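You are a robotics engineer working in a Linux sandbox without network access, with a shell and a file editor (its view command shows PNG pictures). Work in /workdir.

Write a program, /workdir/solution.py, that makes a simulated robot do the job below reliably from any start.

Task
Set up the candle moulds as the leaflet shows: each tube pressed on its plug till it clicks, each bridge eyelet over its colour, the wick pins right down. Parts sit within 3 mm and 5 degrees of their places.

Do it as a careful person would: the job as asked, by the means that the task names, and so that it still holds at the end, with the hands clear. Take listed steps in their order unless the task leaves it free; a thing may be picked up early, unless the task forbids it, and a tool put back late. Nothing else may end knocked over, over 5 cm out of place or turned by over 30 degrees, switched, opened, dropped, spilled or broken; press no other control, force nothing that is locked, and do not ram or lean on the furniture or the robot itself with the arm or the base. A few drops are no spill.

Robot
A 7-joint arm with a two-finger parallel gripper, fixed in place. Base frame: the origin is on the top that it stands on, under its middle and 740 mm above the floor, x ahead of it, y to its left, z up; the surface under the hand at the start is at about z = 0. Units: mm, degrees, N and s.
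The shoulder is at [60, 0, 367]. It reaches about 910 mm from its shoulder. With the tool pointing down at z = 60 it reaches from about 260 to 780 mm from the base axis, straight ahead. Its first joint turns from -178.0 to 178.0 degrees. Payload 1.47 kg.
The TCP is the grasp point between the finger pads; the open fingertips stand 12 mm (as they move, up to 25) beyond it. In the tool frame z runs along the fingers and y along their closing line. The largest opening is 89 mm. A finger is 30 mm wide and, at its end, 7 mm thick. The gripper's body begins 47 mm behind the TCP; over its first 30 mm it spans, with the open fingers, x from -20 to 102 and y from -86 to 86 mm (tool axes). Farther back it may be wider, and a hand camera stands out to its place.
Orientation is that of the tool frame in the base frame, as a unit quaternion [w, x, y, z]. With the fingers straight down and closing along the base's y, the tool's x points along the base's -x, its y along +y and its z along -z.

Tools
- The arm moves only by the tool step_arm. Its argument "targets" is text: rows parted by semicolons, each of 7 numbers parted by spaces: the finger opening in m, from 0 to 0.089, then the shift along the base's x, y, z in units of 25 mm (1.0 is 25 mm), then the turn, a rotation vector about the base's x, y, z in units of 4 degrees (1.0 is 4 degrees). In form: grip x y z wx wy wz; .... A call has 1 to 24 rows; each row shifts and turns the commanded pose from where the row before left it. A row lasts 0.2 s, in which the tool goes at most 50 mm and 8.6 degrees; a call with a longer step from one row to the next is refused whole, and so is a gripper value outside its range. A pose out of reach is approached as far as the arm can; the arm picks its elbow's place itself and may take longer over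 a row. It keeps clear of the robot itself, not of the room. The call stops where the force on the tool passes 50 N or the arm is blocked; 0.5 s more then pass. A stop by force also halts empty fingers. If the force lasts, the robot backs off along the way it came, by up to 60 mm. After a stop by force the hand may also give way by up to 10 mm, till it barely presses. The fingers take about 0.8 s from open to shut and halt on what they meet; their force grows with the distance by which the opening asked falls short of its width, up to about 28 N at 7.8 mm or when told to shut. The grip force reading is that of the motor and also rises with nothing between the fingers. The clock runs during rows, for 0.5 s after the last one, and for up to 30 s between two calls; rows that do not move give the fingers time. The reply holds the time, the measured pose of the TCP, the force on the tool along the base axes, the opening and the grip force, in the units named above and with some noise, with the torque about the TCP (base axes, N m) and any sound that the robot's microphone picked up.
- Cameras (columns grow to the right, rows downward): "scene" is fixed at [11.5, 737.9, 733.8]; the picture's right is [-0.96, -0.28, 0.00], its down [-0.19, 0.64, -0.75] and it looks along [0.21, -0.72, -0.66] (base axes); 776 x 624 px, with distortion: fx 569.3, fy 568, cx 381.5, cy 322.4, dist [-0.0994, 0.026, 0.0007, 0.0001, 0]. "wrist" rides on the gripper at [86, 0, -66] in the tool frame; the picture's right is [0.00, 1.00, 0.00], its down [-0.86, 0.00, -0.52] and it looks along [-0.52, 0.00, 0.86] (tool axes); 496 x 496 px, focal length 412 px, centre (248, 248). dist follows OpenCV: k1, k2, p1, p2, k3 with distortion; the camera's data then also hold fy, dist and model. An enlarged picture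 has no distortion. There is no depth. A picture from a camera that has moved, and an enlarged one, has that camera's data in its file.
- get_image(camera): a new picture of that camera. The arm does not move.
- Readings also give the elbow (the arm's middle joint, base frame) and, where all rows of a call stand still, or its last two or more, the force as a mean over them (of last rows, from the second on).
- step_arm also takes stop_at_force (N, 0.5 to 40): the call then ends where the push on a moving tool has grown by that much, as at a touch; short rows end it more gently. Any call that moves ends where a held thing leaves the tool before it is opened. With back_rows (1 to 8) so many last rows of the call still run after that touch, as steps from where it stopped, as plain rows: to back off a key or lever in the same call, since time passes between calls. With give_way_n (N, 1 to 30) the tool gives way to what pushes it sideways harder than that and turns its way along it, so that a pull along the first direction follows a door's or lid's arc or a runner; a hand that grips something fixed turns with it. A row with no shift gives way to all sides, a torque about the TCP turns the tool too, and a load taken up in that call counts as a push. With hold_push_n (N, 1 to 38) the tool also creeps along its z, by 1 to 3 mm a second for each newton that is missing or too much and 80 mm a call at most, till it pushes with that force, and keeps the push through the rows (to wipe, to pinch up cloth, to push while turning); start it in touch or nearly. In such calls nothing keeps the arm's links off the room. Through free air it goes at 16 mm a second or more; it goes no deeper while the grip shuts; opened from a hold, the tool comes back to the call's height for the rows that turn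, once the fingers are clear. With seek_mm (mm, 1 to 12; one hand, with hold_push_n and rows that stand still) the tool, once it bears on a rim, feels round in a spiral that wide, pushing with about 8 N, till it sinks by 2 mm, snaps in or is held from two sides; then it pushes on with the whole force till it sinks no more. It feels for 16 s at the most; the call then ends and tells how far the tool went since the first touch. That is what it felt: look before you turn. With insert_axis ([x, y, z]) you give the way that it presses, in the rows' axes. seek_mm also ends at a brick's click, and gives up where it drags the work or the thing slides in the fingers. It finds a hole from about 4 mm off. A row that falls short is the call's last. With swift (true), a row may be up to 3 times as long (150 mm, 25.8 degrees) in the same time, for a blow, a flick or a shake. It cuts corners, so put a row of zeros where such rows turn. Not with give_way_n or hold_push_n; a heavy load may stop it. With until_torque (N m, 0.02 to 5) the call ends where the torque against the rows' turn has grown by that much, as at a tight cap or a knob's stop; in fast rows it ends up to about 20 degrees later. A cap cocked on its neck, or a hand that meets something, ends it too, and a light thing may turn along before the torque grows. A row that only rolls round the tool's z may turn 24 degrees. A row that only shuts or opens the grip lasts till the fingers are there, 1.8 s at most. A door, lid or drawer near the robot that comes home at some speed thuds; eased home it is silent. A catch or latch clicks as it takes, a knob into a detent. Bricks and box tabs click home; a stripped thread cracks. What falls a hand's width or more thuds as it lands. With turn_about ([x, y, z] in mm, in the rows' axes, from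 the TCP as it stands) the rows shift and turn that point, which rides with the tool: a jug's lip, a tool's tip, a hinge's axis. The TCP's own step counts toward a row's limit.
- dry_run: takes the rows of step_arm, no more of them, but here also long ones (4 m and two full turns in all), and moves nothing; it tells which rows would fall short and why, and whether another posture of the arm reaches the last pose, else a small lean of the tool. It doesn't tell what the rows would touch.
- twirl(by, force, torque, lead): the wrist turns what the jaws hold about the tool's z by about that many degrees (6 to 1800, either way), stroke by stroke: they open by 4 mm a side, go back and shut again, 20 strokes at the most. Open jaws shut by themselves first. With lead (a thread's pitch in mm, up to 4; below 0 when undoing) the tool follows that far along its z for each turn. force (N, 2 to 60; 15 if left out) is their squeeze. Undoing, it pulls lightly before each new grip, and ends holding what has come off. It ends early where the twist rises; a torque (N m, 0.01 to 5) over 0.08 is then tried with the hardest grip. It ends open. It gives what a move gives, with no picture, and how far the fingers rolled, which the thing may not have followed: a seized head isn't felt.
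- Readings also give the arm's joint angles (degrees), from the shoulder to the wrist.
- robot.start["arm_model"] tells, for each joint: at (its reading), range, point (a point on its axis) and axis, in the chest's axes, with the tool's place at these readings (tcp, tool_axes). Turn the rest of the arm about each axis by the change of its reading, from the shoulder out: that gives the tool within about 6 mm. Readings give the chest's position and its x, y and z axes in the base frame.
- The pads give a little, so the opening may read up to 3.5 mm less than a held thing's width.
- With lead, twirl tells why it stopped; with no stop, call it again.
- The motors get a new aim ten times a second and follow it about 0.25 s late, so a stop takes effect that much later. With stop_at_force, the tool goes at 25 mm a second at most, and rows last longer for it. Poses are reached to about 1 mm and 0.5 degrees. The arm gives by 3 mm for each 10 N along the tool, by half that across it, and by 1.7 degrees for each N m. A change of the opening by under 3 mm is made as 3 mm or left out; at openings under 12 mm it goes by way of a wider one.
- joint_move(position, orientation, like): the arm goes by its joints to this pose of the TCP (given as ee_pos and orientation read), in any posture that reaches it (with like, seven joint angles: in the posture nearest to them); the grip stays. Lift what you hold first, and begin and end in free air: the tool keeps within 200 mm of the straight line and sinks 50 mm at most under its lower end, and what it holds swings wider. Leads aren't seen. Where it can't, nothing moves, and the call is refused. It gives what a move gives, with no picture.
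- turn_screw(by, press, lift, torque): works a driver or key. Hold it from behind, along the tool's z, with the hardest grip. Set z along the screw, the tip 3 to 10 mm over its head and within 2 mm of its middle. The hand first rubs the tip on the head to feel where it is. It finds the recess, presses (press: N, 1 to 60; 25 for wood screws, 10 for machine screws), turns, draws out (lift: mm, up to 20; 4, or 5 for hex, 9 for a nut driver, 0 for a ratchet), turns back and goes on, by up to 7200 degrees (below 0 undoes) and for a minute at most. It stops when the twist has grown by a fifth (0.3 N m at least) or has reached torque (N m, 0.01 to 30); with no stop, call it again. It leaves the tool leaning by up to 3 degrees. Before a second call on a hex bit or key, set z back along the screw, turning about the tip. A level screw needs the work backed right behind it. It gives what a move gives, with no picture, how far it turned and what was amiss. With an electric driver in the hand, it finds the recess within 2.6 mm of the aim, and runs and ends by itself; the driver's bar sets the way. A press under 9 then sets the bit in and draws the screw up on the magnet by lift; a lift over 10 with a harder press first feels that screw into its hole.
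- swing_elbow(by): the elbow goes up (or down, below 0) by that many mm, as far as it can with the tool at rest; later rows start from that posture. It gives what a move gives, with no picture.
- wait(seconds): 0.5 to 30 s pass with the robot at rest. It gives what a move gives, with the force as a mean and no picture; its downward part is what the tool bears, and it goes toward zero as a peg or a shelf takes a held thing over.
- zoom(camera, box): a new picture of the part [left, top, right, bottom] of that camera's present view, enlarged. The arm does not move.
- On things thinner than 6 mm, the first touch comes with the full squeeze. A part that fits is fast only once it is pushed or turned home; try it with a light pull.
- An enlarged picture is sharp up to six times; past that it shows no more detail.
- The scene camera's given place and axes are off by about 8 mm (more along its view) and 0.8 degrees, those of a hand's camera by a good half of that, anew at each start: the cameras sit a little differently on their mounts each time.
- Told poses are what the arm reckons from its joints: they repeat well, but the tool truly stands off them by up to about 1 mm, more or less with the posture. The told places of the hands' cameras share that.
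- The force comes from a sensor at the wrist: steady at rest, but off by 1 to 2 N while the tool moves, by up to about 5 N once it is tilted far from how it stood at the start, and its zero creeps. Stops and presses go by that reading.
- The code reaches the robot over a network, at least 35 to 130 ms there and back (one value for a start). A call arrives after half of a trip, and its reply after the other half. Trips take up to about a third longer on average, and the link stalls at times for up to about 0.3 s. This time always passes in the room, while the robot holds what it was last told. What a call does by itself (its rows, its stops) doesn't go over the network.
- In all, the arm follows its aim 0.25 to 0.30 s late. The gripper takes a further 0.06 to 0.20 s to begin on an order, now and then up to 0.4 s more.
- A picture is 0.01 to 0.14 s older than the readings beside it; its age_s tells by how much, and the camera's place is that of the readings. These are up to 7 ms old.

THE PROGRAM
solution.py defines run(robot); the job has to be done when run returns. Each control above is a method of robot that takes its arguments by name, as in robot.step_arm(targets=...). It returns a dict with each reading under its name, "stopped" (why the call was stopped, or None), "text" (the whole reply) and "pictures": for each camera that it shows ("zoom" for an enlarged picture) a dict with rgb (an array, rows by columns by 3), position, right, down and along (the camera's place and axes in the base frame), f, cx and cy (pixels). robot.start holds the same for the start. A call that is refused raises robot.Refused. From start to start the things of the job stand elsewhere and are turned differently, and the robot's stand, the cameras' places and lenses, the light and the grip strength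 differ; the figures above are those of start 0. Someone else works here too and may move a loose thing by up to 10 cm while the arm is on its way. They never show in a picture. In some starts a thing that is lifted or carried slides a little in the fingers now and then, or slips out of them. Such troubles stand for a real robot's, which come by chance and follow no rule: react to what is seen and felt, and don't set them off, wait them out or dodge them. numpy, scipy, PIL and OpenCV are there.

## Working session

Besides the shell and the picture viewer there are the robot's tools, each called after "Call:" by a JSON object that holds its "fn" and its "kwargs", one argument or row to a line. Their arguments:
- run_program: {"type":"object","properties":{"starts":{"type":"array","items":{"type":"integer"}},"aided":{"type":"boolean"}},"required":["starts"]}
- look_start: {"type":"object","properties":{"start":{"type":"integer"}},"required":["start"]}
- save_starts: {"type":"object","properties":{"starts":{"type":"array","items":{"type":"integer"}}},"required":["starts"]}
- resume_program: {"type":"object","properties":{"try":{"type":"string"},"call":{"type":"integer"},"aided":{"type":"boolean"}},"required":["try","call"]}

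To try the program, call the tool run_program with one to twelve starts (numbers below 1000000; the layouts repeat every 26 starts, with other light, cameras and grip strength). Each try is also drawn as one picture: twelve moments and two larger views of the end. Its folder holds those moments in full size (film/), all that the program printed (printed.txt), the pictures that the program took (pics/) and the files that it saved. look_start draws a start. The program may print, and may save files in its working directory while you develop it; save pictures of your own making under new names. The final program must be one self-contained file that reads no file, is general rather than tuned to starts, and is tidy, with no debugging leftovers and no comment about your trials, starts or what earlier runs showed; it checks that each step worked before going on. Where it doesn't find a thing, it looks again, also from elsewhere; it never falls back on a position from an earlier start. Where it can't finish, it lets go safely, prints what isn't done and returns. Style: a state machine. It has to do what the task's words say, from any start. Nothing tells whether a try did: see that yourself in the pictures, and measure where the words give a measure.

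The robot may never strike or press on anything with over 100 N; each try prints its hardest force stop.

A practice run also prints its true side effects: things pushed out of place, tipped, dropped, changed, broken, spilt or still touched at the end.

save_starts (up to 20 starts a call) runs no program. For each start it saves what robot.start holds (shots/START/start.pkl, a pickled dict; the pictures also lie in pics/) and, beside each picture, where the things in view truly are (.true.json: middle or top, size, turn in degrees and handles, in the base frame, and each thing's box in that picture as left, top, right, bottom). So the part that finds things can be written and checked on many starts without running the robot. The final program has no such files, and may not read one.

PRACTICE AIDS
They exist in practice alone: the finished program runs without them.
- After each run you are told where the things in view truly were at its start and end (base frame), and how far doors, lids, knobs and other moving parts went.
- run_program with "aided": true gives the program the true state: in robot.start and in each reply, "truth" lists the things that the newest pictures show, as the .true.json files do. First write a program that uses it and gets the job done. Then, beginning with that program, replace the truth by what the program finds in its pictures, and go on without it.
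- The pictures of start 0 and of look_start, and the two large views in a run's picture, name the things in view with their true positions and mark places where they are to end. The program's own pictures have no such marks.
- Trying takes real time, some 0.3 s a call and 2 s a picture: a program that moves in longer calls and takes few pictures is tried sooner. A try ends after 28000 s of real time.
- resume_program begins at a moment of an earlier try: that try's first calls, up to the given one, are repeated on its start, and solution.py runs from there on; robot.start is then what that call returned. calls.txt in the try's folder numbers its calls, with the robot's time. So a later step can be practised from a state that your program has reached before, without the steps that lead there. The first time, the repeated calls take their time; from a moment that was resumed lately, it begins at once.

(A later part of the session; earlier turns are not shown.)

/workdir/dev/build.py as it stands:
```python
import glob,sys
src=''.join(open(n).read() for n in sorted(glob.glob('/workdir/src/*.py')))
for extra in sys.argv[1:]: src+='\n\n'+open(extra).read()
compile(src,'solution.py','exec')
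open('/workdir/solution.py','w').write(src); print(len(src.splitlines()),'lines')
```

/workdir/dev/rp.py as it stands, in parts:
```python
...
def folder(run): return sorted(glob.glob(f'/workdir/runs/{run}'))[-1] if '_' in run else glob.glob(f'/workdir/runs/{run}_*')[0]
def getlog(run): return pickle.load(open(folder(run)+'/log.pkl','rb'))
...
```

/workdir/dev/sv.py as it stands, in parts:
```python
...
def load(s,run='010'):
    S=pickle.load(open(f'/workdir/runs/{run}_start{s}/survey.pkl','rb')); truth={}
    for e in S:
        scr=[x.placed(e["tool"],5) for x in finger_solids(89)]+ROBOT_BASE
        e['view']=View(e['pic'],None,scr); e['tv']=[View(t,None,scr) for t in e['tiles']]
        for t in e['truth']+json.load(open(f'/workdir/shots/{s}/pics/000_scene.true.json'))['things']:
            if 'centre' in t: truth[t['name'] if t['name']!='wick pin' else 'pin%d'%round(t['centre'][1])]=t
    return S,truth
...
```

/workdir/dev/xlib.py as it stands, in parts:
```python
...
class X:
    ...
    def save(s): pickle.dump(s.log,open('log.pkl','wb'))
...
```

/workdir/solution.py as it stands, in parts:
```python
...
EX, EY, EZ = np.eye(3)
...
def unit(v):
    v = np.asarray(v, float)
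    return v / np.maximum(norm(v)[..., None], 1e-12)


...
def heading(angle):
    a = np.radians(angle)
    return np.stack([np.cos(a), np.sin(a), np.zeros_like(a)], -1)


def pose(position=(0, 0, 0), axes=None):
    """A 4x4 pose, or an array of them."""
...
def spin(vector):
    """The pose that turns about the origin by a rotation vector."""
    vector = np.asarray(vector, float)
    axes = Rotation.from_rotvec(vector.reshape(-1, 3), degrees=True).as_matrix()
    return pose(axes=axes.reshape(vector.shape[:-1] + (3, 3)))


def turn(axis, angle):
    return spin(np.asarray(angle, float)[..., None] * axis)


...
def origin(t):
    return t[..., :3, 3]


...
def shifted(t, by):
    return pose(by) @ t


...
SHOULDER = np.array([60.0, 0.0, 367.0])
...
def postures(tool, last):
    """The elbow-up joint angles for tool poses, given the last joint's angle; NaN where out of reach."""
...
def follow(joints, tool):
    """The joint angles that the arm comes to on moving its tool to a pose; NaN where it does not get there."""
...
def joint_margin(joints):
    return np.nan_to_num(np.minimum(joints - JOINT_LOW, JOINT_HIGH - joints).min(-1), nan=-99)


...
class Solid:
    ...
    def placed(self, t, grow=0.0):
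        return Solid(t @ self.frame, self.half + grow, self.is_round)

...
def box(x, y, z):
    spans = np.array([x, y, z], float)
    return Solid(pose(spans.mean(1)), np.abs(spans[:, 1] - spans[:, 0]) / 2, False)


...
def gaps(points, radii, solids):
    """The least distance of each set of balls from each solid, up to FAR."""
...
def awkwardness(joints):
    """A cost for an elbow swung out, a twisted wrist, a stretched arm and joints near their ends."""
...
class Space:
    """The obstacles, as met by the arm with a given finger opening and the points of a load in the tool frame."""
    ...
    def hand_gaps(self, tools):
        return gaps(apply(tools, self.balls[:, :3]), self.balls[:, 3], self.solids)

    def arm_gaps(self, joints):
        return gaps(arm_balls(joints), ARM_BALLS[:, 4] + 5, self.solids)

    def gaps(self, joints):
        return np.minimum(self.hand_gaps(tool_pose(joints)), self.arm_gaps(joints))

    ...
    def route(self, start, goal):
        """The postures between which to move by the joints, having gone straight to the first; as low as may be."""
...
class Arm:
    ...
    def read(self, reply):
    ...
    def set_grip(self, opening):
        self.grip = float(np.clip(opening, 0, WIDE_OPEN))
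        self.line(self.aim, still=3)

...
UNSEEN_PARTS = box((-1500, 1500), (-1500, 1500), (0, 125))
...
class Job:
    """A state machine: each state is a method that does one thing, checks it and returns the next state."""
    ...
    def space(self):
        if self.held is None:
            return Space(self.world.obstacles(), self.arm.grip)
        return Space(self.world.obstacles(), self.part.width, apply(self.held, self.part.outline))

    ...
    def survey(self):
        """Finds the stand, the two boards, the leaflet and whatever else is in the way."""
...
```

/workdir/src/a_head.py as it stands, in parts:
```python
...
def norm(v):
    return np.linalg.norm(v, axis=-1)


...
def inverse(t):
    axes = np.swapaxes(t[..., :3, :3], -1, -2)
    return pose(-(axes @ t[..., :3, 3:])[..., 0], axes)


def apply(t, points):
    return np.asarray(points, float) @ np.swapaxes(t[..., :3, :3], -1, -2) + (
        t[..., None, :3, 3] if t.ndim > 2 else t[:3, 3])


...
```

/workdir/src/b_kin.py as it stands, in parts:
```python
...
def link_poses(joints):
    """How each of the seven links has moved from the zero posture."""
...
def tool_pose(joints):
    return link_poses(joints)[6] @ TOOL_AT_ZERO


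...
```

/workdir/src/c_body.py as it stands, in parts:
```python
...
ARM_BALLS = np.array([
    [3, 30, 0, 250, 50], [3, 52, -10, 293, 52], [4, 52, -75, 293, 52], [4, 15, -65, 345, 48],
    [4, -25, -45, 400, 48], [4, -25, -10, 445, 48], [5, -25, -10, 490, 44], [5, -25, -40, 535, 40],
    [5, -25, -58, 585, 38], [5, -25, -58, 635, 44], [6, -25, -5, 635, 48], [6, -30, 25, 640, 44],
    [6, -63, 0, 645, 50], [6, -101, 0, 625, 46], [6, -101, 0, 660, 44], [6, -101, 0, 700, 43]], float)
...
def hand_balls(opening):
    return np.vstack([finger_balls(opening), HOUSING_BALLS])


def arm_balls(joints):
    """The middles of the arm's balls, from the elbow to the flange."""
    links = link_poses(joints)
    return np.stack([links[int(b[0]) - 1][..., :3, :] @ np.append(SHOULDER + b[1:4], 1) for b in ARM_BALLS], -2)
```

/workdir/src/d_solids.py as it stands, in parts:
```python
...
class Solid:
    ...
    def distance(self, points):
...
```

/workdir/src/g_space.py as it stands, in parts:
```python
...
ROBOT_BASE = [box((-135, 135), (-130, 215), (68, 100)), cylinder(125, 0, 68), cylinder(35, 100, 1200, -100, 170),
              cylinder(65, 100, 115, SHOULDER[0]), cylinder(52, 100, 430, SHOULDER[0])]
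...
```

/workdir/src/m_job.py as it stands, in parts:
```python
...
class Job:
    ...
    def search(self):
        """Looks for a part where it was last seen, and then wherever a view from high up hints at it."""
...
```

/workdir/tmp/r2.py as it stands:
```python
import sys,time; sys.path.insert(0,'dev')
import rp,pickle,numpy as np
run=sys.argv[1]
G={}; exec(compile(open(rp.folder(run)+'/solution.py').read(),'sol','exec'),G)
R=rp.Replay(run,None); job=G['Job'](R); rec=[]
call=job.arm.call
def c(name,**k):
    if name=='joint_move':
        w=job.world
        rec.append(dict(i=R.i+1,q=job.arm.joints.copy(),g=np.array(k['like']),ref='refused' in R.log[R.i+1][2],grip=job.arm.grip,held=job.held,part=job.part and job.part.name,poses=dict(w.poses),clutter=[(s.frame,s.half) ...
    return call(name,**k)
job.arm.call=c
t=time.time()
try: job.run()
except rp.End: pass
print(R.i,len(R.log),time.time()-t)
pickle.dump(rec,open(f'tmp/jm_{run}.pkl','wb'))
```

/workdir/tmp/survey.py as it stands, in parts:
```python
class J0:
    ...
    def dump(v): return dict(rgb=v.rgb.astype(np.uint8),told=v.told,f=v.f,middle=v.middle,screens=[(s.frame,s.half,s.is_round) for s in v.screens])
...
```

```bash
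cd /workdir
cat > tmp/r6.py <<'EOF'
import sys; sys.path.insert(0,'dev')
from dv import *
from rp import getlog
N=['plate','foot','pole','collar','column']
def pairs(q,op):
    A=arm_balls(q); b=hand_balls(op); H=apply(tool_pose(q),b[:,:3]); out=[]
    for n,s in zip(N,ROBOT_BASE):
        d=s.distance(A)-ARM_BALLS[:,4]; out.append((d.min(),f'{n}-a{d.argmin()}'))
        d=s.distance(H)-b[:,3]; out.append((d.min(),f'{n}-h{b[d.argmin(),:3].round().astype(int).tolist()}'))
    d=norm(H[:,None]-A[None,:9])-b[:,3:]-ARM_BALLS[:9,4]; d[np.where(b[:,2]<-125)]=999; i,j=np.unravel_index(d.argmin(),d.shape); out.append((d.min(),f'a{j}-h{b[i,:3].round().astype(int).tolist()}'))
    return ' '.join(f'{n}:{d:.0f}' for d,n in sorted(out)[:3]), min(o[0] for o in out if not o[1].startswith('pole'))
ok=[]
for run in ('022_start13','022_start25','022_start14','020_start5'):
    log=getlog(run); op=89
    for i,(n,k,r) in enumerate(log):
        if 'refused' in r and run[-2:]=='14': print('REF',i,np.round(k['like']).astype(int),pairs(np.array(k['like']),op)[0])
        if 'joint angles' in r:
            op=r['opening']; s,d=pairs(np.array(r['joint angles']),op); ok.append((d,run[-2:],i,n,np.round(r['joint angles']).astype(int).tolist(),s,r.get('stopped')))
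seen=set()
for o in sorted(ok,key=lambda o:o[0]):
    key=(o[1],o[2]//8)
    if key not in seen and len(seen)<12: seen.add(key); print(*o[1:])
EOF
python tmp/r6.py
```

```text
REF 208 [ -65  -30   58  176 -115  -51   81] column-a13:34 column-h[-42, 9, -115]:41 pole-a0:63
REF 211 [ -77   12   61  177 -118   -9   71] plate-h[-12, -48, 9]:10 column-a11:24 column-h[-42, 9, -115]:41
REF 213 [-42 -11  37 179 -76   8  58] column-a11:26 column-h[-42, -9, -115]:76 collar-h[-42, -9, -90]:82
REF 217 [ -77   12   61  177 -118   -9   71] plate-h[-12, -48, 9]:10 column-a11:24 column-h[-42, 9, -115]:41
REF 221 [ -77   12   61  177 -118   -9   71] plate-h[-12, -48, 9]:10 column-a11:24 column-h[-42, 9, -115]:41
25 81 wait [98, 34, 2, 169, 49, -83, 34] column-a9:15 pole-a11:37 a8-h[0, 26, -105]:84 None
13 333 step_arm [-41, 20, -7, 154, -153, -6, -121] plate-h[0, 68, -53]:16 foot-h[0, 68, -53]:49 collar-h[0, 68, -53]:50 None
14 170 step_arm [-14, -15, 26, 178, 25, 17, -60] column-a7:19 plate-h[0, -71, -56]:99 pole-a0:109 None
13 337 step_arm [-39, 19, -9, 155, -153, -7, -121] plate-h[0, 62, -49]:21 foot-h[0, 62, -49]:54 collar-h[0, 62, -49]:56 None
t5 85 joint_move [-44, -26, -4, 173, 46, 85, -129] column-a7:23 column-h[0, -81, -70]:40 pole-a0:68 None
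25 33 joint_move [1, -24, -4, 170, 69, 46, -73] column-a8:24 pole-a0:109 a8-h[-42, -9, -115]:138 None
14 214 step_arm [8, -50, 9, 180, -22, 44, 40] column-a10:24 pole-a0:105 column-h[-42, 9, -115]:105 None
13 319 step_arm [-50, 12, -26, 157, -138, -27, -163] plate-h[10, 30, -2]:27 column-h[0, 68, -53]:61 collar-h[0, 68, -53]:63 None
14 154 step_arm [-8, -8, 17, 179, 17, 9, -55] column-a7:29 plate-h[0, -66, -52]:90 collar-h[0, -66, -52]:104 None
14 178 step_arm [39, -6, -3, 168, 18, 37, -32] plate-h[-12, -31, 19]:30 column-a7:75 foot-h[-12, -31, 19]:102 None
25 40 joint_move [-17, -19, 2, 170, 62, 61, 47] column-a7:31 pole-a0:102 column-h[0, 81, -70]:105 None
14 160 step_arm [-9, -8, 18, 178, 15, 10, -54] column-a7:31 plate-h[0, -66, -52]:92 collar-h[0, -66, -52]:106 None
```

```bash
cd /workdir && cat > tmp/probe.py <<'EOF'
import pickle as _p
def samples(n,rng):
    out=[]; body=Space([],60); 
    while len(out)<n:
        m=3000
        P=SHOULDER*EX+rng.uniform(130,330,m)[:,None]*heading(rng.uniform(25,70,m))+rng.uniform(45,260,m)[:,None]*EZ
        T=pose(P)@spin(heading(rng.uniform(0,360,m))*(70*rng.uniform(0,1,m)**1.3)[:,None])@turn(EZ,rng.uniform(0,360,m))@turn(EY,180+0*P[:,0])
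        q=postures(T,rng.uniform(-165,165,m)); ok=awkwardness(q)<14; q,T=q[ok],T[ok]
        h=body.hand_gaps(T); a=body.arm_gaps(q)
        g=np.minimum(h[:,1:],a[:,1:]).min(1)
        ok=(h[:,0]>15)&(h[:,1]>5)&(a[:,3]>30)&(a[:,1]>5)&(g<10)&(g>-12)
        for qq,t in zip(q[ok],T[ok]):
            s=follow(qq,shifted(t,70*unit((origin(t)-SHOULDER)*[1,1,0])+25*EZ))
            if joint_margin(s)>2 and np.abs(s-qq).max()<45 and body.gaps(s[None])[:,1:].min()>35 and len(out)<n: out.append((s,qq))
    order=[out.pop()]
    while out: order.append(out.pop(int(np.argmin([norm(o[0]-order[-1][0]) for o in out]))))
    return order
def run(robot):
    job=Job(robot); job.survey(); arm=job.arm; w=job.world
    w.clutter.remove(UNSEEN_PARTS); w.clutter.append(box((-150,150),(-90,90),(0,130)).placed(w.poses['pin board'])); w.clutter.append(box((-120,120),(-150,150),(0,90)).placed(w.poses['tube board']))
    arm.set_grip(60); data=[]
    def jm(q):
        T=tool_pose(q); x,y,z,ww=Rotation.from_matrix(T[:3,:3]).as_quat(); q0=arm.joints.copy()
        try: arm.read(robot.joint_move(position=origin(T).tolist(),orientation=[float(ww),float(x),float(y),float(z)],like=q.tolist())); arm.aim=T; data.append((True,q0,q,arm.joints.copy(),arm.stopped)); return True
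        except robot.Refused: data.append((False,q0,q,None,None)); return False
    def trav(q,d=0):
        if np.abs((q-arm.joints)/[50,45,60,60,80,70,120]).max()<1 and jm(q): return True
        return d<3 and trav((arm.joints+q)/2,d+1) and trav(q,d+1)
    for s,g in samples(110,np.random.default_rng(1)):
        sp=job.space()
        if min(sp.gaps(np.array([s,g]))[:,6:].min(),99)<15: continue
        try: a,b=sp.route(arm.joints,s)
        except Trouble: continue
        if not(trav(a) if a is not arm.joints else True) or not trav(b) or (b is not s and not trav(s)): continue
        k=10
        while k>0 and not jm(s+(g-s)*k/10): k-=1
        while k<10 and jm(s+(g-s)*(k+1)/10): k+=1
        if arm.stopped: print(arm.stopped)
        trav(s)
    _p.dump(data,open('probe.pkl','wb')); print(len(data))
EOF
python dev/build.py tmp/probe.py && python - <<'EOF'
import time
exec(open('/workdir/solution.py').read())
t=time.time(); s=samples(110,np.random.default_rng(1)); print(time.time()-t, np.array([x[1] for x in s]).min(0).round(),np.array([x[1] for x in s]).max(0).round())
EOF
```

```text
1904 lines
0.3730282783508301 [ -58.  -54.  -88.  116. -167.  -78. -162.] [132.  55.  78. 179. 166.  84. 157.]
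```

Call:
{"fn": "run_program", "kwargs": {
  "starts": [3],
  "aided": true
}}

```text
start 3: the program ran to its end; ended at 445 s after 507 calls; force stops 0; side effects: none; picture: runs/025_start3/film.png
truly, at the start (base frame, mm): candle mould stand middle [463.0, 18.0, 62.0], turned -135.0 degrees; red mould plug middle [591.0, 226.0, 19.0], turned -178.0 degrees; wick pin middle [252.0, -110.0, 63.0], turned -139.0 degrees; yellow mould plug middle [605.0, 121.0, 19.0], turned 62.0 degrees; wick pin middle [207.0, -149.0, 63.0], turned -139.0 degrees; teal mould plug middle [677.0, 89.0, 18.0], turned -32.0 degrees; wick pin middle [161.0, -188.0, 63.0], turned -139.0 degrees; pin bridge middle [162.0, -96.0, 21.0], turned -139.0 degrees; slim mould tube middle [571.0, 294.0, 24.0], turned -58.0 degrees; middle mould tube middle [661.0, 251.0, 43.0], turned -135.0 degrees; stout mould tube middle [714.0, 198.0, 43.0], turned -135.0 degrees; leaflet middle [633.0, -152.0, 133.0], turned -135.0 degrees; pin board middle [185.0, -122.0, 27.0], turned -139.0 degrees
truly, at the end (base frame, mm): candle mould stand middle [463.0, 18.0, 62.0], turned -135.0 degrees; red mould plug middle [591.0, 226.0, 19.0], turned -178.0 degrees; yellow mould plug middle [605.0, 121.0, 19.0], turned 62.0 degrees; teal mould plug middle [677.0, 89.0, 18.0], turned -32.0 degrees; slim mould tube middle [571.0, 294.0, 24.0], turned -58.0 degrees; middle mould tube middle [661.0, 251.0, 43.0], turned -135.0 degrees; stout mould tube middle [714.0, 198.0, 43.0], turned -135.0 degrees; pin board middle [185.0, -122.0, 27.0], turned -139.0 degrees; tube board middle [633.0, 216.0, 4.0], turned -135.0 degrees
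490
```

```bash
cd /workdir && cat > tmp/r7.py <<'EOF'
import sys; sys.path.insert(0,'dev')
from dv import *
exec(open('tmp/r6.py').read().split('ok=[]')[0].split('from rp import getlog')[1])
D=pickle.load(open('runs/025_start3/probe.pkl','rb'))
print(len(D),sum(d[0] for d in D))
for i,(ok,q0,q,q1,st) in enumerate(D):
    if not ok and np.abs(q-q0).max()<5.5 and D[i-1][0]:
        print(i,np.round(q).astype(int),pairs(q,60)[0],'| was',round(pairs(q0,60)[1]))
acc=sorted([(pairs(d[3],60)[1],pairs(d[3],60)[0]) for d in D if d[0]])
print([a[1].split()[0] for a in acc[:60]])
EOF
python tmp/r7.py
```

```text
490 323
4 [ 61  36  31 173  44 -67  55] column-a9:-6 plate-h[0, 73, -58]:5 pole-a11:36 | was 1
20 [  18   41   32  171   30  -76 -112] column-a9:3 collar-a9:82 plate-h[92, 0, -78]:86 | was 10
28 [  18   41   -6  169  -60  -53 -108] column-a11:18 plate-h[92, 0, -78]:23 collar-a10:75 | was 25
34 [  21   35  -19  149 -140  -74  -86] column-h[92, 0, -78]:-0 plate-h[0, -73, -58]:74 collar-h[0, -73, -58]:91 | was 5
40 [  25  -25  -11  167 -164  -42  -72] column-h[92, 0, -78]:-5 column-a14:28 plate-h[12, -34, 18]:83 | was 0
50 [  63  -10  -27  165 -164  -21  -58] column-h[92, 0, -78]:9 plate-h[12, 34, 18]:19 column-a13:44 | was 14
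62 [  58  -19  -48  173 -155  -23   -5] column-a13:11 plate-h[-12, -34, 18]:23 column-h[0, -73, -58]:25 | was 17
69 [  45  -17  -20  176 -152    7   48] column-a13:7 plate-h[0, -73, -58]:34 column-h[0, -48, -163]:37 | was 14
97 [   5  -40   46  163 -145  -41  137] column-a13:57 column-h[-42, 9, -115]:61 pole-a5:66 | was 63
111 [   0  -39   30  159 -152  -57   56] column-h[0, -73, -58]:27 column-a15:56 pole-a1:67 | was 33
119 [ -11  -22   26  153 -165  -49   -3] column-h[92, 0, -78]:19 column-a15:86 pole-a0:87 | was 25
125 [  25  -28   33  168 -156  -23  -27] column-h[92, 0, -78]:-0 column-a13:29 plate-h[12, 34, 18]:35 | was 6
146 [ 71 -31 -42 178  40  20 -69] column-a7:13 plate-h[-12, -34, 18]:74 column-h[-42, -9, -115]:128 | was 18
152 [ 47 -21 -15 177  42  25 -28] column-a7:11 plate-h[-12, -34, 18]:66 column-h[-42, 9, -115]:110 | was 15
191 [  6 -23  65 169  37  30  50] plate-h[-12, 34, 18]:41 column-a7:52 pole-a1:66 | was 46
199 [ 26 -24  46 173  46  18  54] column-a7:24 plate-h[-12, 34, 18]:59 pole-a5:82 | was 30
205 [ 23 -20  36 173 116  32 -33] column-a7:20 plate-h[-10, 36, 5]:64 pole-a1:111 | was 26
210 [ 66   9  -7 155 165 -34   6] column-h[92, 0, -78]:3 plate-h[0, 34, 18]:9 collar-h[12, 34, 18]:39 | was 9
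218 [ 87 -16  -6 173 150 -24 -22] column-h[0, 73, -58]:-2 plate-h[-12, 34, 18]:12 column-a13:13 | was 4
226 [ 65 -41  -1 163 163 -52 -64] column-h[0, 73, -58]:6 column-a15:22 pole-a8:96 | was 12
231 [ 94 -23 -34 175 139 -25 -25] column-h[0, 73, -58]:-1 plate-h[-12, 34, 18]:11 column-a13:17 | was 5
247 [  60  -41  -22  173  152  -23 -154] column-a13:-1 column-h[0, 0, -160]:41 plate-h[-12, -34, 18]:91 | was 5
262 [  39   15   30  155  -43   45 -105] plate-h[9, 42, -24]:6 foot-h[92, 0, -78]:80 collar-h[92, 0, -78]:93 | was 13
272 [   7  -10   62  171  -74   33 -154] plate-h[0, 73, -58]:18 column-a11:67 foot-h[0, 73, -58]:93 | was 23
281 [ -56   38   31  165 -134  -25 -129] column-h[92, 0, -78]:14 collar-h[92, 0, -78]:15 plate-h[92, 0, -78]:19 | was 20
288 [ -34  -18    5  174 -137  -42 -129] column-h[92, 0, -78]:12 column-a13:20 plate-h[12, 34, 18]:74 | was 18
296 [  -2  -37    6  169 -142  -55 -141] column-h[0, 48, -163]:12 column-a14:19 pole-a0:81 | was 18
322 [ -8   8  65 170 -42  14  69] plate-h[-10, 36, 5]:10 column-a11:77 foot-h[-10, 36, 5]:101 | was 13
327 [  4 -15  70 167  27  26 123] plate-h[0, 36, 5]:6 column-a7:70 pole-a1:80 | was 10
332 [-19 -12  78 168  25  33 105] plate-h[-10, 36, 5]:8 column-a7:69 foot-h[12, 34, 18]:77 | was 11
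347 [-48  34  55 172 -10  -4 149] plate-h[92, 0, -78]:30 column-a10:61 collar-h[92, 0, -78]:64 | was 36
357 [  49  -39   -3  175 -164   11  137] column-a13:4 column-h[0, 0, -160]:87 plate-h[0, -73, -58]:131 | was 10
367 [ 70  40 -41 175 -33 -74  88] column-a11:11 plate-h[-42, 9, -90]:91 a8-h[0, 26, -105]:97 | was 16
379 [ 93 -39 -16 166 164 -44 120] column-h[0, -73, -58]:4 column-a14:20 pole-a9:73 | was 11
387 [ 78 -39 -15 165 159 -47 108] column-h[0, -73, -58]:13 column-a14:24 collar-h[12, -34, 18]:105 | was 19
393 [ 70 -37 -12 167 164 -41 123] column-h[0, -73, -58]:7 column-a14:19 plate-h[12, -34, 18]:89 | was 14
411 [101 -27 -32 164 164 -35  44] column-h[92, 0, -78]:4 column-a13:43 plate-h[12, -34, 18]:63 | was 10
419 [ 90 -24 -24 161 151 -42  34] column-h[92, 0, -78]:7 column-a13:62 plate-h[12, 34, 18]:85 | was 14
425 [116 -19 -44 155 158 -55  54] column-h[92, 0, -78]:-4 column-a15:80 plate-h[-12, 34, 18]:94 | was 2
431 [120 -28 -54 168 130 -38  59] column-h[92, 0, -78]:3 plate-h[12, 34, 18]:42 column-a7:43 | was 10
440 [ 68 -15 -50 175 131  36  15] column-a7:18 plate-h[92, 0, -78]:58 column-h[0, 0, -160]:93 | was 22
454 [ -8   5  50 170 158  32  95] column-a13:26 plate-h[92, 0, -78]:26 column-h[0, -48, -163]:74 | was 28
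459 [-31  47  37 167 139  61 106] column-a13:2 plate-h[0, -48, -163]:10 plate-a15:24 | was 8
465 [ 17 -20  19 175 112  35  87] column-a7:6 plate-h[92, 0, -78]:57 column-h[92, 0, -78]:95 | was 11
488 [ -40  -18   71  163 -142  -23  -45] column-h[92, 0, -78]:10 plate-h[12, 34, 18]:29 collar-h[92, 0, -78]:60 | was 16
['column-a8:-6', 'column-a9:-4', 'column-a8:-0', 'column-h[92,', 'column-a9:1', 'column-a9:2', 'column-h[92,', 'column-a8:3', 'column-h[92,', 'column-h[0,', 'column-a8:4', 'plate-h[0,', 'column-h[0,', 'column-h[92,', 'plate-h[12,', 'column-a13:5', 'plate-h[0,', 'plate-h[-9,', 'column-a8:6', 'column-a13:6', 'plate-h[0,', 'column-h[92,', 'plate-h[0,', 'plate-h[0,', 'plate-h[0,', 'plate-h[9,', 'column-a13:6', 'column-a8:7', 'column-h[0,', 'plate-h[10,', 'plate-h[0,', 'plate-h[92,', 'plate-h[0,', 'column-h[0,', 'column-h[0,', 'column-h[92,', 'plate-h[-12,', 'plate-h[0,', 'plate-h[9,', 'column-a8:8', 'plate-h[-10,', 'column-a13:8', 'column-h[92,', 'plate-h[-42,', 'plate-h[92,', 'plate-h[9,', 'plate-h[0,', 'plate-h[12,', 'plate-h[12,', 'plate-h[10,', 'plate-h[-42,', 'column-h[92,', 'plate-h[-12,', 'plate-h[0,', 'column-a8:10', 'column-h[92,', 'column-a13:10', 'plate-h[10,', 'column-h[92,', 'column-a9:10']
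```

```bash
cd /workdir && cat > tmp/r8.py <<'EOF'
import sys; sys.path.insert(0,'dev')
from dv import *
from rp import getlog
from scipy.optimize import minimize
D=pickle.load(open('runs/025_start3/probe.pkl','rb'))
Q=[d[3] for d in D if d[0]]; Y=[0]*len(Q)
for i,(ok,q0,q,q1,st) in enumerate(D):
    if not ok and np.abs(q-q0).max()<5.5: Q.append(q); Y.append(1)
for run in ('022_start13','022_start25','022_start14','020_start5'):
    for n,k,r in getlog(run):
        if 'refused' in r and run[-2:]=='14': Q.append(k['like']); Y.append(1)
        if n=='joint_move' and 'joint angles' in r: Q.append(r['joint angles']); Y.append(0)
Q=np.array(Q,float); Y=np.array(Y); np.save('tmp/selfQ.npy',np.column_stack([Q,Y]))
A=arm_balls(Q); b=hand_balls(60); H=apply(tool_pose(Q),b[:,:3]); L=link_poses(Q)
base=np.min([np.minimum((s.distance(A)-ARM_BALLS[:,4]).min(1),(s.distance(H)-b[:,3]).min(1)) for s in ROBOT_BASE],0)
A1=apply(inverse(L[0]),A)-SHOULDER
for i in np.where((Y==1)&(base>15))[0]:
    d=norm(A1[i,5:]); j=d.argmin()+5; c=norm(A1[i,5:,:2]); k=c.argmin()+5
    print(np.round(Q[i]).astype(int),f'{base[i]:.0f}','near shoulder',j,A1[i,j].round(),'near axis',k,A1[i,k].round())
print()
for i in np.where((Y==0)&(Q[:,2]>35))[0][::3]:
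    d=norm(A1[i,5:]); j=d.argmin()+5; c=norm(A1[i,5:,:2]); k=c.argmin()+5
    if base[i]<45: print('ok',np.round(Q[i]).astype(int),f'{base[i]:.0f}','near shoulder',j,A1[i,j].round(),'near axis',k,A1[i,k].round())
EOF
python tmp/r8.py
```

```text
[  18   41   -6  169  -60  -53 -108] 18 near shoulder 11 [ 114.    1. -138.] near axis 11 [ 114.    1. -138.]
[   5  -40   46  163 -145  -41  137] 57 near shoulder 15 [ 69. 146.  13.] near axis 5 [-12. 116. 211.]
[   0  -39   30  159 -152  -57   56] 27 near shoulder 15 [ 90. 120.  70.] near axis 5 [ 10.  83. 240.]
[ -11  -22   26  153 -165  -49   -3] 19 near shoulder 15 [148. 104.  54.] near axis 5 [ 90.  75. 246.]
[  6 -23  65 169  37  30  50] 41 near shoulder 8 [ 91. 118.  55.] near axis 7 [ 59. 125.  97.]
[  6 -23  65 169  37  30  50] 41 near shoulder 8 [ 91. 118.  55.] near axis 7 [ 59. 125.  97.]
[ 26 -24  46 173  46  18  54] 24 near shoulder 8 [101.  60.  52.] near axis 7 [77. 73. 98.]
[ 23 -20  36 173 116  32 -33] 20 near shoulder 8 [70. 87. 33.] near axis 5 [ 65.  79. 186.]
[   7  -10   62  171  -74   33 -154] 18 near shoulder 11 [ 75. 145. -31.] near axis 5 [ 53. 130. 167.]
[-48  34  55 172 -10  -4 149] 30 near shoulder 10 [ 71. 144. -89.] near axis 10 [ 71. 144. -89.]
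[ 68 -15 -50 175 131  36  15] 18 near shoulder 8 [ 94. -59.  30.] near axis 7 [ 78. -74.  79.]
[ -8   5  50 170 158  32  95] 26 near shoulder 13 [ 94.  80. -82.] near axis 13 [ 94.  80. -82.]
[ -65  -30   58  176 -115  -51   81] 34 near shoulder 11 [ 83. 105.  -3.] near axis 5 [ -3. 113. 168.]
[ -77   12   61  177 -118   -9   71] 15 near shoulder 13 [ -5. 132. -23.] near axis 11 [ 55. 106. -63.]
[-42 -11  37 179 -76   8  58] 26 near shoulder 11 [ 94.  78. -37.] near axis 5 [ 84.  72. 161.]
[ -77   12   61  177 -118   -9   71] 15 near shoulder 13 [ -5. 132. -23.] near axis 11 [ 55. 106. -63.]
[ -77   12   61  177 -118   -9   71] 15 near shoulder 13 [ -5. 132. -23.] near axis 11 [ 55. 106. -63.]

ok [   9   -9   59  170  -75   34 -154] 23 near shoulder 11 [ 84. 147. -29.] near axis 5 [ 63. 128. 168.]
ok [ -53   37   43  164 -122  -24 -127] 39 near shoulder 13 [ 84. 162. -45.] near axis 11 [ 107.  130. -110.]
ok [ -6  12  69 158 -33  25  64] 44 near shoulder 11 [ 64. 234. -21.] near axis 5 [112. 164. 160.]
ok [-25  24  53 162 -66  15 146] 27 near shoulder 11 [ 96. 177. -68.] near axis 11 [ 96. 177. -68.]
ok [ 19  31  50 138 128 -31  73] 38 near shoulder 7 [194. 208.  51.] near axis 7 [194. 208.  51.]
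ok [ 14  34  42 139 154 -48 -63] 10 near shoulder 15 [205. 143. -95.] near axis 15 [205. 143. -95.]
ok [ -40  -18   72  162 -142  -24  -45] 16 near shoulder 13 [  9. 175.  18.] near axis 5 [  6. 162. 184.]
```

```bash
cd /workdir && cat > tmp/r9.py <<'EOF'
import sys; sys.path.insert(0,'dev')
from dv import *
from scipy.optimize import minimize
X=np.load('tmp/selfQ.npy'); Q,Y=X[:,:7],X[:,7]
A=arm_balls(Q)[:,5:]; b=hand_balls(60); H=apply(tool_pose(Q),b[:,:3]); L=link_poses(Q)
P=np.concatenate([A,H],1); R=np.concatenate([ARM_BALLS[5:,4],b[:,3]])
grp=np.concatenate([np.arange(11),np.where(b[:,0]>40,11,np.where((np.abs(b[:,1])>45)&(b[:,2]>-100)&(b[:,2]<-30),12,np.where(b[:,2]>-30,13,14)))])
Db=np.stack([s.distance(P) for s in ROBOT_BASE],-1)-R[:,None]
P1=apply(inverse(L[0]),P)-SHOULDER
def gap(p):
    g=Db-p[grp][:,None]-np.array([p[15],p[15],0,0,p[16]])
    s=norm(P1-[0,p[17],p[18]])-p[19]-R-p[grp]
    return np.minimum(g[...,[0,1,3,4]].min((1,2)),s.min(1))
def loss(p):
    g=gap(p); return np.logaddexp(0,np.where(Y==1,g,-g)/2).sum()+((p[:15]-6)**2).sum()/100+(p[15:17]**2).sum()/50+(p[19]-55)**2/50
p=np.array([6.]*15+[0,0,60,0,55]); p=minimize(loss,p,method='Powell').x; print(p.round(1),loss(p))
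g=gap(p); print(np.sort(g[Y==1])[-12:].round(),np.sort(g[Y==0])[:12].round())
for y1,r in((55,55),(60,55),(65,55),(60,60)):
    p=np.array([0.]*15+[0,0,y1,0,r]); g=gap(p); print(y1,r,np.sort(g[Y==1])[-12:].round(),np.sort(g[Y==0])[:12].round())
EOF
python tmp/r9.py
```

```text
[ 6.   6.  15.1 -7.  -0.8  6.  16.4  6.   2.4  6.2  3.9  5.7  5.6  7.4 -0.8 -4.7 -0.  91.8 11.3 49.2] 129.75444989933487
[ 3.  3.  4.  4.  5.  5.  7.  9.  9.  9. 15. 50.] [-14.  -6.  -6.  -5.  -5.  -4.  -4.  -3.  -3.  -2.  -2.  -2.]
55 55 [13. 14. 17. 18. 18. 18. 21. 23. 30. 30. 30. 83.] [-7. -6. -4. -4. -3. -1. -0.  0.  1.  1.  1.  2.]
60 55 [13. 13. 14. 18. 18. 18. 19. 21. 28. 28. 30. 78.] [-9. -6. -5. -4. -4. -1. -1. -0. -0.  0.  1.  2.]
65 55 [13. 13. 14. 15. 15. 18. 18. 21. 26. 26. 30. 74.] [-10.  -7.  -6.  -4.  -4.  -2.  -1.  -0.  -0.   0.   1.   2.]
60 60 [13. 13. 14. 14. 14. 16. 18. 18. 23. 23. 30. 73.] [-14. -10.  -9.  -6.  -6.  -6.  -5.  -4.  -1.  -0.  -0.   0.]
```

```bash
cd /workdir
cat > dev/tr.py <<'EOF'
"""python dev/tr.py run [filter] : trace merged with unexpected true motions"""
import sys; sys.path.insert(0,'/workdir/dev')
from rp import *
import re
def moves(log):
    last={}; out=[]; run={}
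    for i,(n,k,r) in enumerate(log):
        if 'ee_pos' in r: ee=np.array(r['ee_pos']); g=r['grasp_force']
        for t in r.get('truth',[]):
            if 'centre' not in t or t['name']=='wick pin': continue
            c=np.array(t['centre']); p=last.get(t['name'])
            if p is not None and np.linalg.norm(c-p[0])>2.5 and not (p[1] or (g>8 and np.linalg.norm(c-ee)<(140 if 'bridge' in t['name'] else 60))):
                out.append((i,f"    ~{i} {t['name'][:12]} {p[0].astype(int).tolist()}->{c.astype(int).tolist()} tilt {t['tilt']} hand {np.linalg.norm(p[0]-ee):.0f} ({p[2]})"))
            if p is None or np.linalg.norm(c-p[0])>2.5 or p[1]: last[t['name']]=[c,g>8 and np.linalg.norm(c-ee)<(140 if 'bridge' in t['name'] else 60),i]
            else: p[2]=i
    return out
if __name__=='__main__':
    for run in sys.argv[1].split(','):
        L=[(int(re.match(r'\s*!?(\d+)',l).group(1)) if re.match(r'\s*!?(\d+)',l) else None,l.rstrip()) for l in open(folder(run)+'/trace.txt')]
        k=0
        for j,(n,l) in enumerate(L):
            k=n if n is not None else k; L[j]=(k,l)
        try: M=moves(getlog(run))
        except FileNotFoundError: M=[]
        print('==',run)
        for n,l in sorted(L+M,key=lambda x:x[0]):
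            if len(sys.argv)>2 and sys.argv[2]=='all' or re.search(r'TROUBLE|~|!(?!\d+ heard snap)|search|park|other|give|end|Error|File|review|\[0\.[0-6]|missing \[.+\]|secure',l): print(l[:190])
EOF
python dev/tr.py 022_start25,022_start14,022_start13 | grep -v -i "refused"
```

```text
== 022_start25
    ~48 banded pack  [28, -536, 228]->[28, -536, 193] tilt 0 hand 407 (48)
    ~48 banded pack  [28, -536, 193]->[28, -536, 158] tilt 0 hand 410 (48)
    ~49 banded pack  [28, -536, 158]->[28, -536, 228] tilt 0 hand 417 (48)
    ~49 banded pack  [28, -536, 228]->[28, -536, 193] tilt 0 hand 407 (49)
    ~49 banded pack  [28, -536, 193]->[28, -536, 158] tilt 0 hand 410 (49)
    ~50 banded pack  [28, -536, 158]->[28, -536, 228] tilt 0 hand 417 (49)
    ~50 banded pack  [28, -536, 228]->[28, -536, 193] tilt 0 hand 407 (50)
    ~50 banded pack  [28, -536, 193]->[28, -536, 158] tilt 0 hand 410 (50)
    ~51 banded pack  [28, -536, 158]->[28, -536, 228] tilt 0 hand 417 (50)
    ~51 banded pack  [28, -536, 228]->[28, -536, 193] tilt 0 hand 407 (51)
    ~51 banded pack  [28, -536, 193]->[28, -536, 158] tilt 0 hand 410 (51)
    ~52 banded pack  [28, -536, 158]->[28, -536, 228] tilt 0 hand 417 (51)
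    ~52 banded pack  [28, -536, 228]->[28, -536, 193] tilt 0 hand 407 (52)
    ~52 banded pack  [28, -536, 193]->[28, -536, 158] tilt 0 hand 410 (52)
    ~53 banded pack  [28, -536, 158]->[28, -536, 228] tilt 0 hand 417 (52)
    ~53 banded pack  [28, -536, 228]->[28, -536, 193] tilt 0 hand 407 (53)
    ~53 banded pack  [28, -536, 193]->[28, -536, 158] tilt 0 hand 410 (53)
    ~54 banded pack  [28, -536, 158]->[28, -536, 228] tilt 0 hand 417 (53)
    ~54 banded pack  [28, -536, 228]->[28, -536, 193] tilt 0 hand 407 (54)
    ~54 banded pack  [28, -536, 193]->[28, -536, 158] tilt 0 hand 410 (54)
87 109s reach yellow plu [0.27 d[-0.6, -2.3, 1.6] r1.2] TROUBLE the yellow plug is not where it was
95 131s search yellow plu
    ~135 slim mould t [219, 508, 24]->[222, 509, 24] tilt 90 hand 90 (134)
    ~136 middle mould [272, 536, 28]->[275, 536, 28] tilt 90 hand 104 (135)
151 183s let_go yellow plu [1.00 d[0.3, 0.2, 0.7] r0.1]
154 183s choose_parking red plug
154 193s reach red plug [0.61 d[1.9, 3.1, 0.7] r3.2]
162 193s choose_parking red plug
162 196s reach red plug [0.51 d[-0.6, -0.4, 1.4] r6.6] TROUBLE the red plug is not where it was
166 218s search red plug
228 275s choose_parking teal plug TROUBLE the teal plug cannot be taken where it lies
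230 297s search teal plug
303 378s reach yellow tub [0.92 d[0.2, -0.1, 0.2] r0.0]
328 399s give_up yellow tub
end 399s real 523s calls 328
== 022_start14
18 54s calibrate  mount [0.3, -1.4, 2.1] [-0.34 -0.46 -0.19] stand [277.3, 6.5] -87.7
    ~61 banded pack  [-22, -786, 228]->[-22, -786, 193] tilt 0 hand 376 (61)
    ~61 banded pack  [-22, -786, 193]->[-22, -786, 158] tilt 0 hand 378 (61)
    ~62 banded pack  [-22, -786, 158]->[-22, -786, 228] tilt 0 hand 384 (61)
    ~62 banded pack  [-22, -786, 228]->[-22, -786, 193] tilt 0 hand 376 (62)
    ~62 banded pack  [-22, -786, 193]->[-22, -786, 158] tilt 0 hand 378 (62)
    ~63 banded pack  [-22, -786, 158]->[-22, -786, 228] tilt 0 hand 384 (62)
    ~63 banded pack  [-22, -786, 228]->[-22, -786, 193] tilt 0 hand 376 (63)
    ~63 banded pack  [-22, -786, 193]->[-22, -786, 158] tilt 0 hand 378 (63)
    ~64 banded pack  [-22, -786, 158]->[-22, -786, 228] tilt 0 hand 384 (63)
    ~64 banded pack  [-22, -786, 228]->[-22, -786, 193] tilt 0 hand 376 (64)
    ~64 banded pack  [-22, -786, 193]->[-22, -786, 158] tilt 0 hand 378 (64)
    ~65 banded pack  [-22, -786, 158]->[-22, -786, 228] tilt 0 hand 384 (64)
    ~65 banded pack  [-22, -786, 228]->[-22, -786, 193] tilt 0 hand 376 (65)
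    ~65 banded pack  [-22, -786, 193]->[-22, -786, 158] tilt 0 hand 378 (65)
    ~66 banded pack  [-22, -786, 158]->[-22, -786, 228] tilt 0 hand 384 (65)
    ~66 banded pack  [-22, -786, 228]->[-22, -786, 193] tilt 0 hand 376 (66)
    ~66 banded pack  [-22, -786, 193]->[-22, -786, 158] tilt 0 hand 378 (66)
    ~67 banded pack  [-22, -786, 158]->[-22, -786, 228] tilt 0 hand 384 (66)
    ~67 banded pack  [-22, -786, 228]->[-22, -786, 193] tilt 0 hand 376 (67)
    ~67 banded pack  [-22, -786, 193]->[-22, -786, 158] tilt 0 hand 378 (67)
    ~111 slim mould t [149, 268, 24]->[148, 265, 24] tilt 90 hand 220 (110)
    ~111 middle mould [253, 293, 28]->[251, 291, 28] tilt 90 hand 138 (110)
    ~111 stout mould  [344, 298, 32]->[340, 299, 32] tilt 90 hand 95 (110)
169 225s let_go yellow plu [0.98 d[0.4, 1.2, 1.1] r0.3]
172 225s choose_parking red plug
172 237s reach red plug [0.42 d[-1.2, 1.5, -0.6] r0.4] TROUBLE the red plug is not where it was
183 261s search red plug
222 284s give_up red plug
end 284s real 359s calls 222
== 022_start13
    ~113 slim mould t [212, -119, 24]->[214, -121, 24] tilt 90 hand 85 (112)
    ~113 stout mould  [350, -61, 32]->[350, -64, 32] tilt 90 hand 94 (112)
115 147s carry yellow plu [0.90 d[0.5, -0.1, 0.2] r0.5]
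130 163s let_go yellow plu [0.97 d[0.1, -0.8, 0.6] r0.1]
152 195s carry teal plug [0.90 d[0.2, 0.5, -0.3] r0.5]
165 209s let_go teal plug [0.97 d[0.1, -0.9, 0.7] r0.0]
196 252s let_go red plug [0.98 d[0.4, 0.6, 0.8] r0.0]
294 390s let_go teal tube [0.97 d[0.1, 0.0, 1.1] r0.1]
321 425s choose_parking red tube
321 433s reach red tube [0.96 d[0.2, -0.0, 0.2] r0.0]
353 464s give_up red tube
end 464s real 613s calls 353
```

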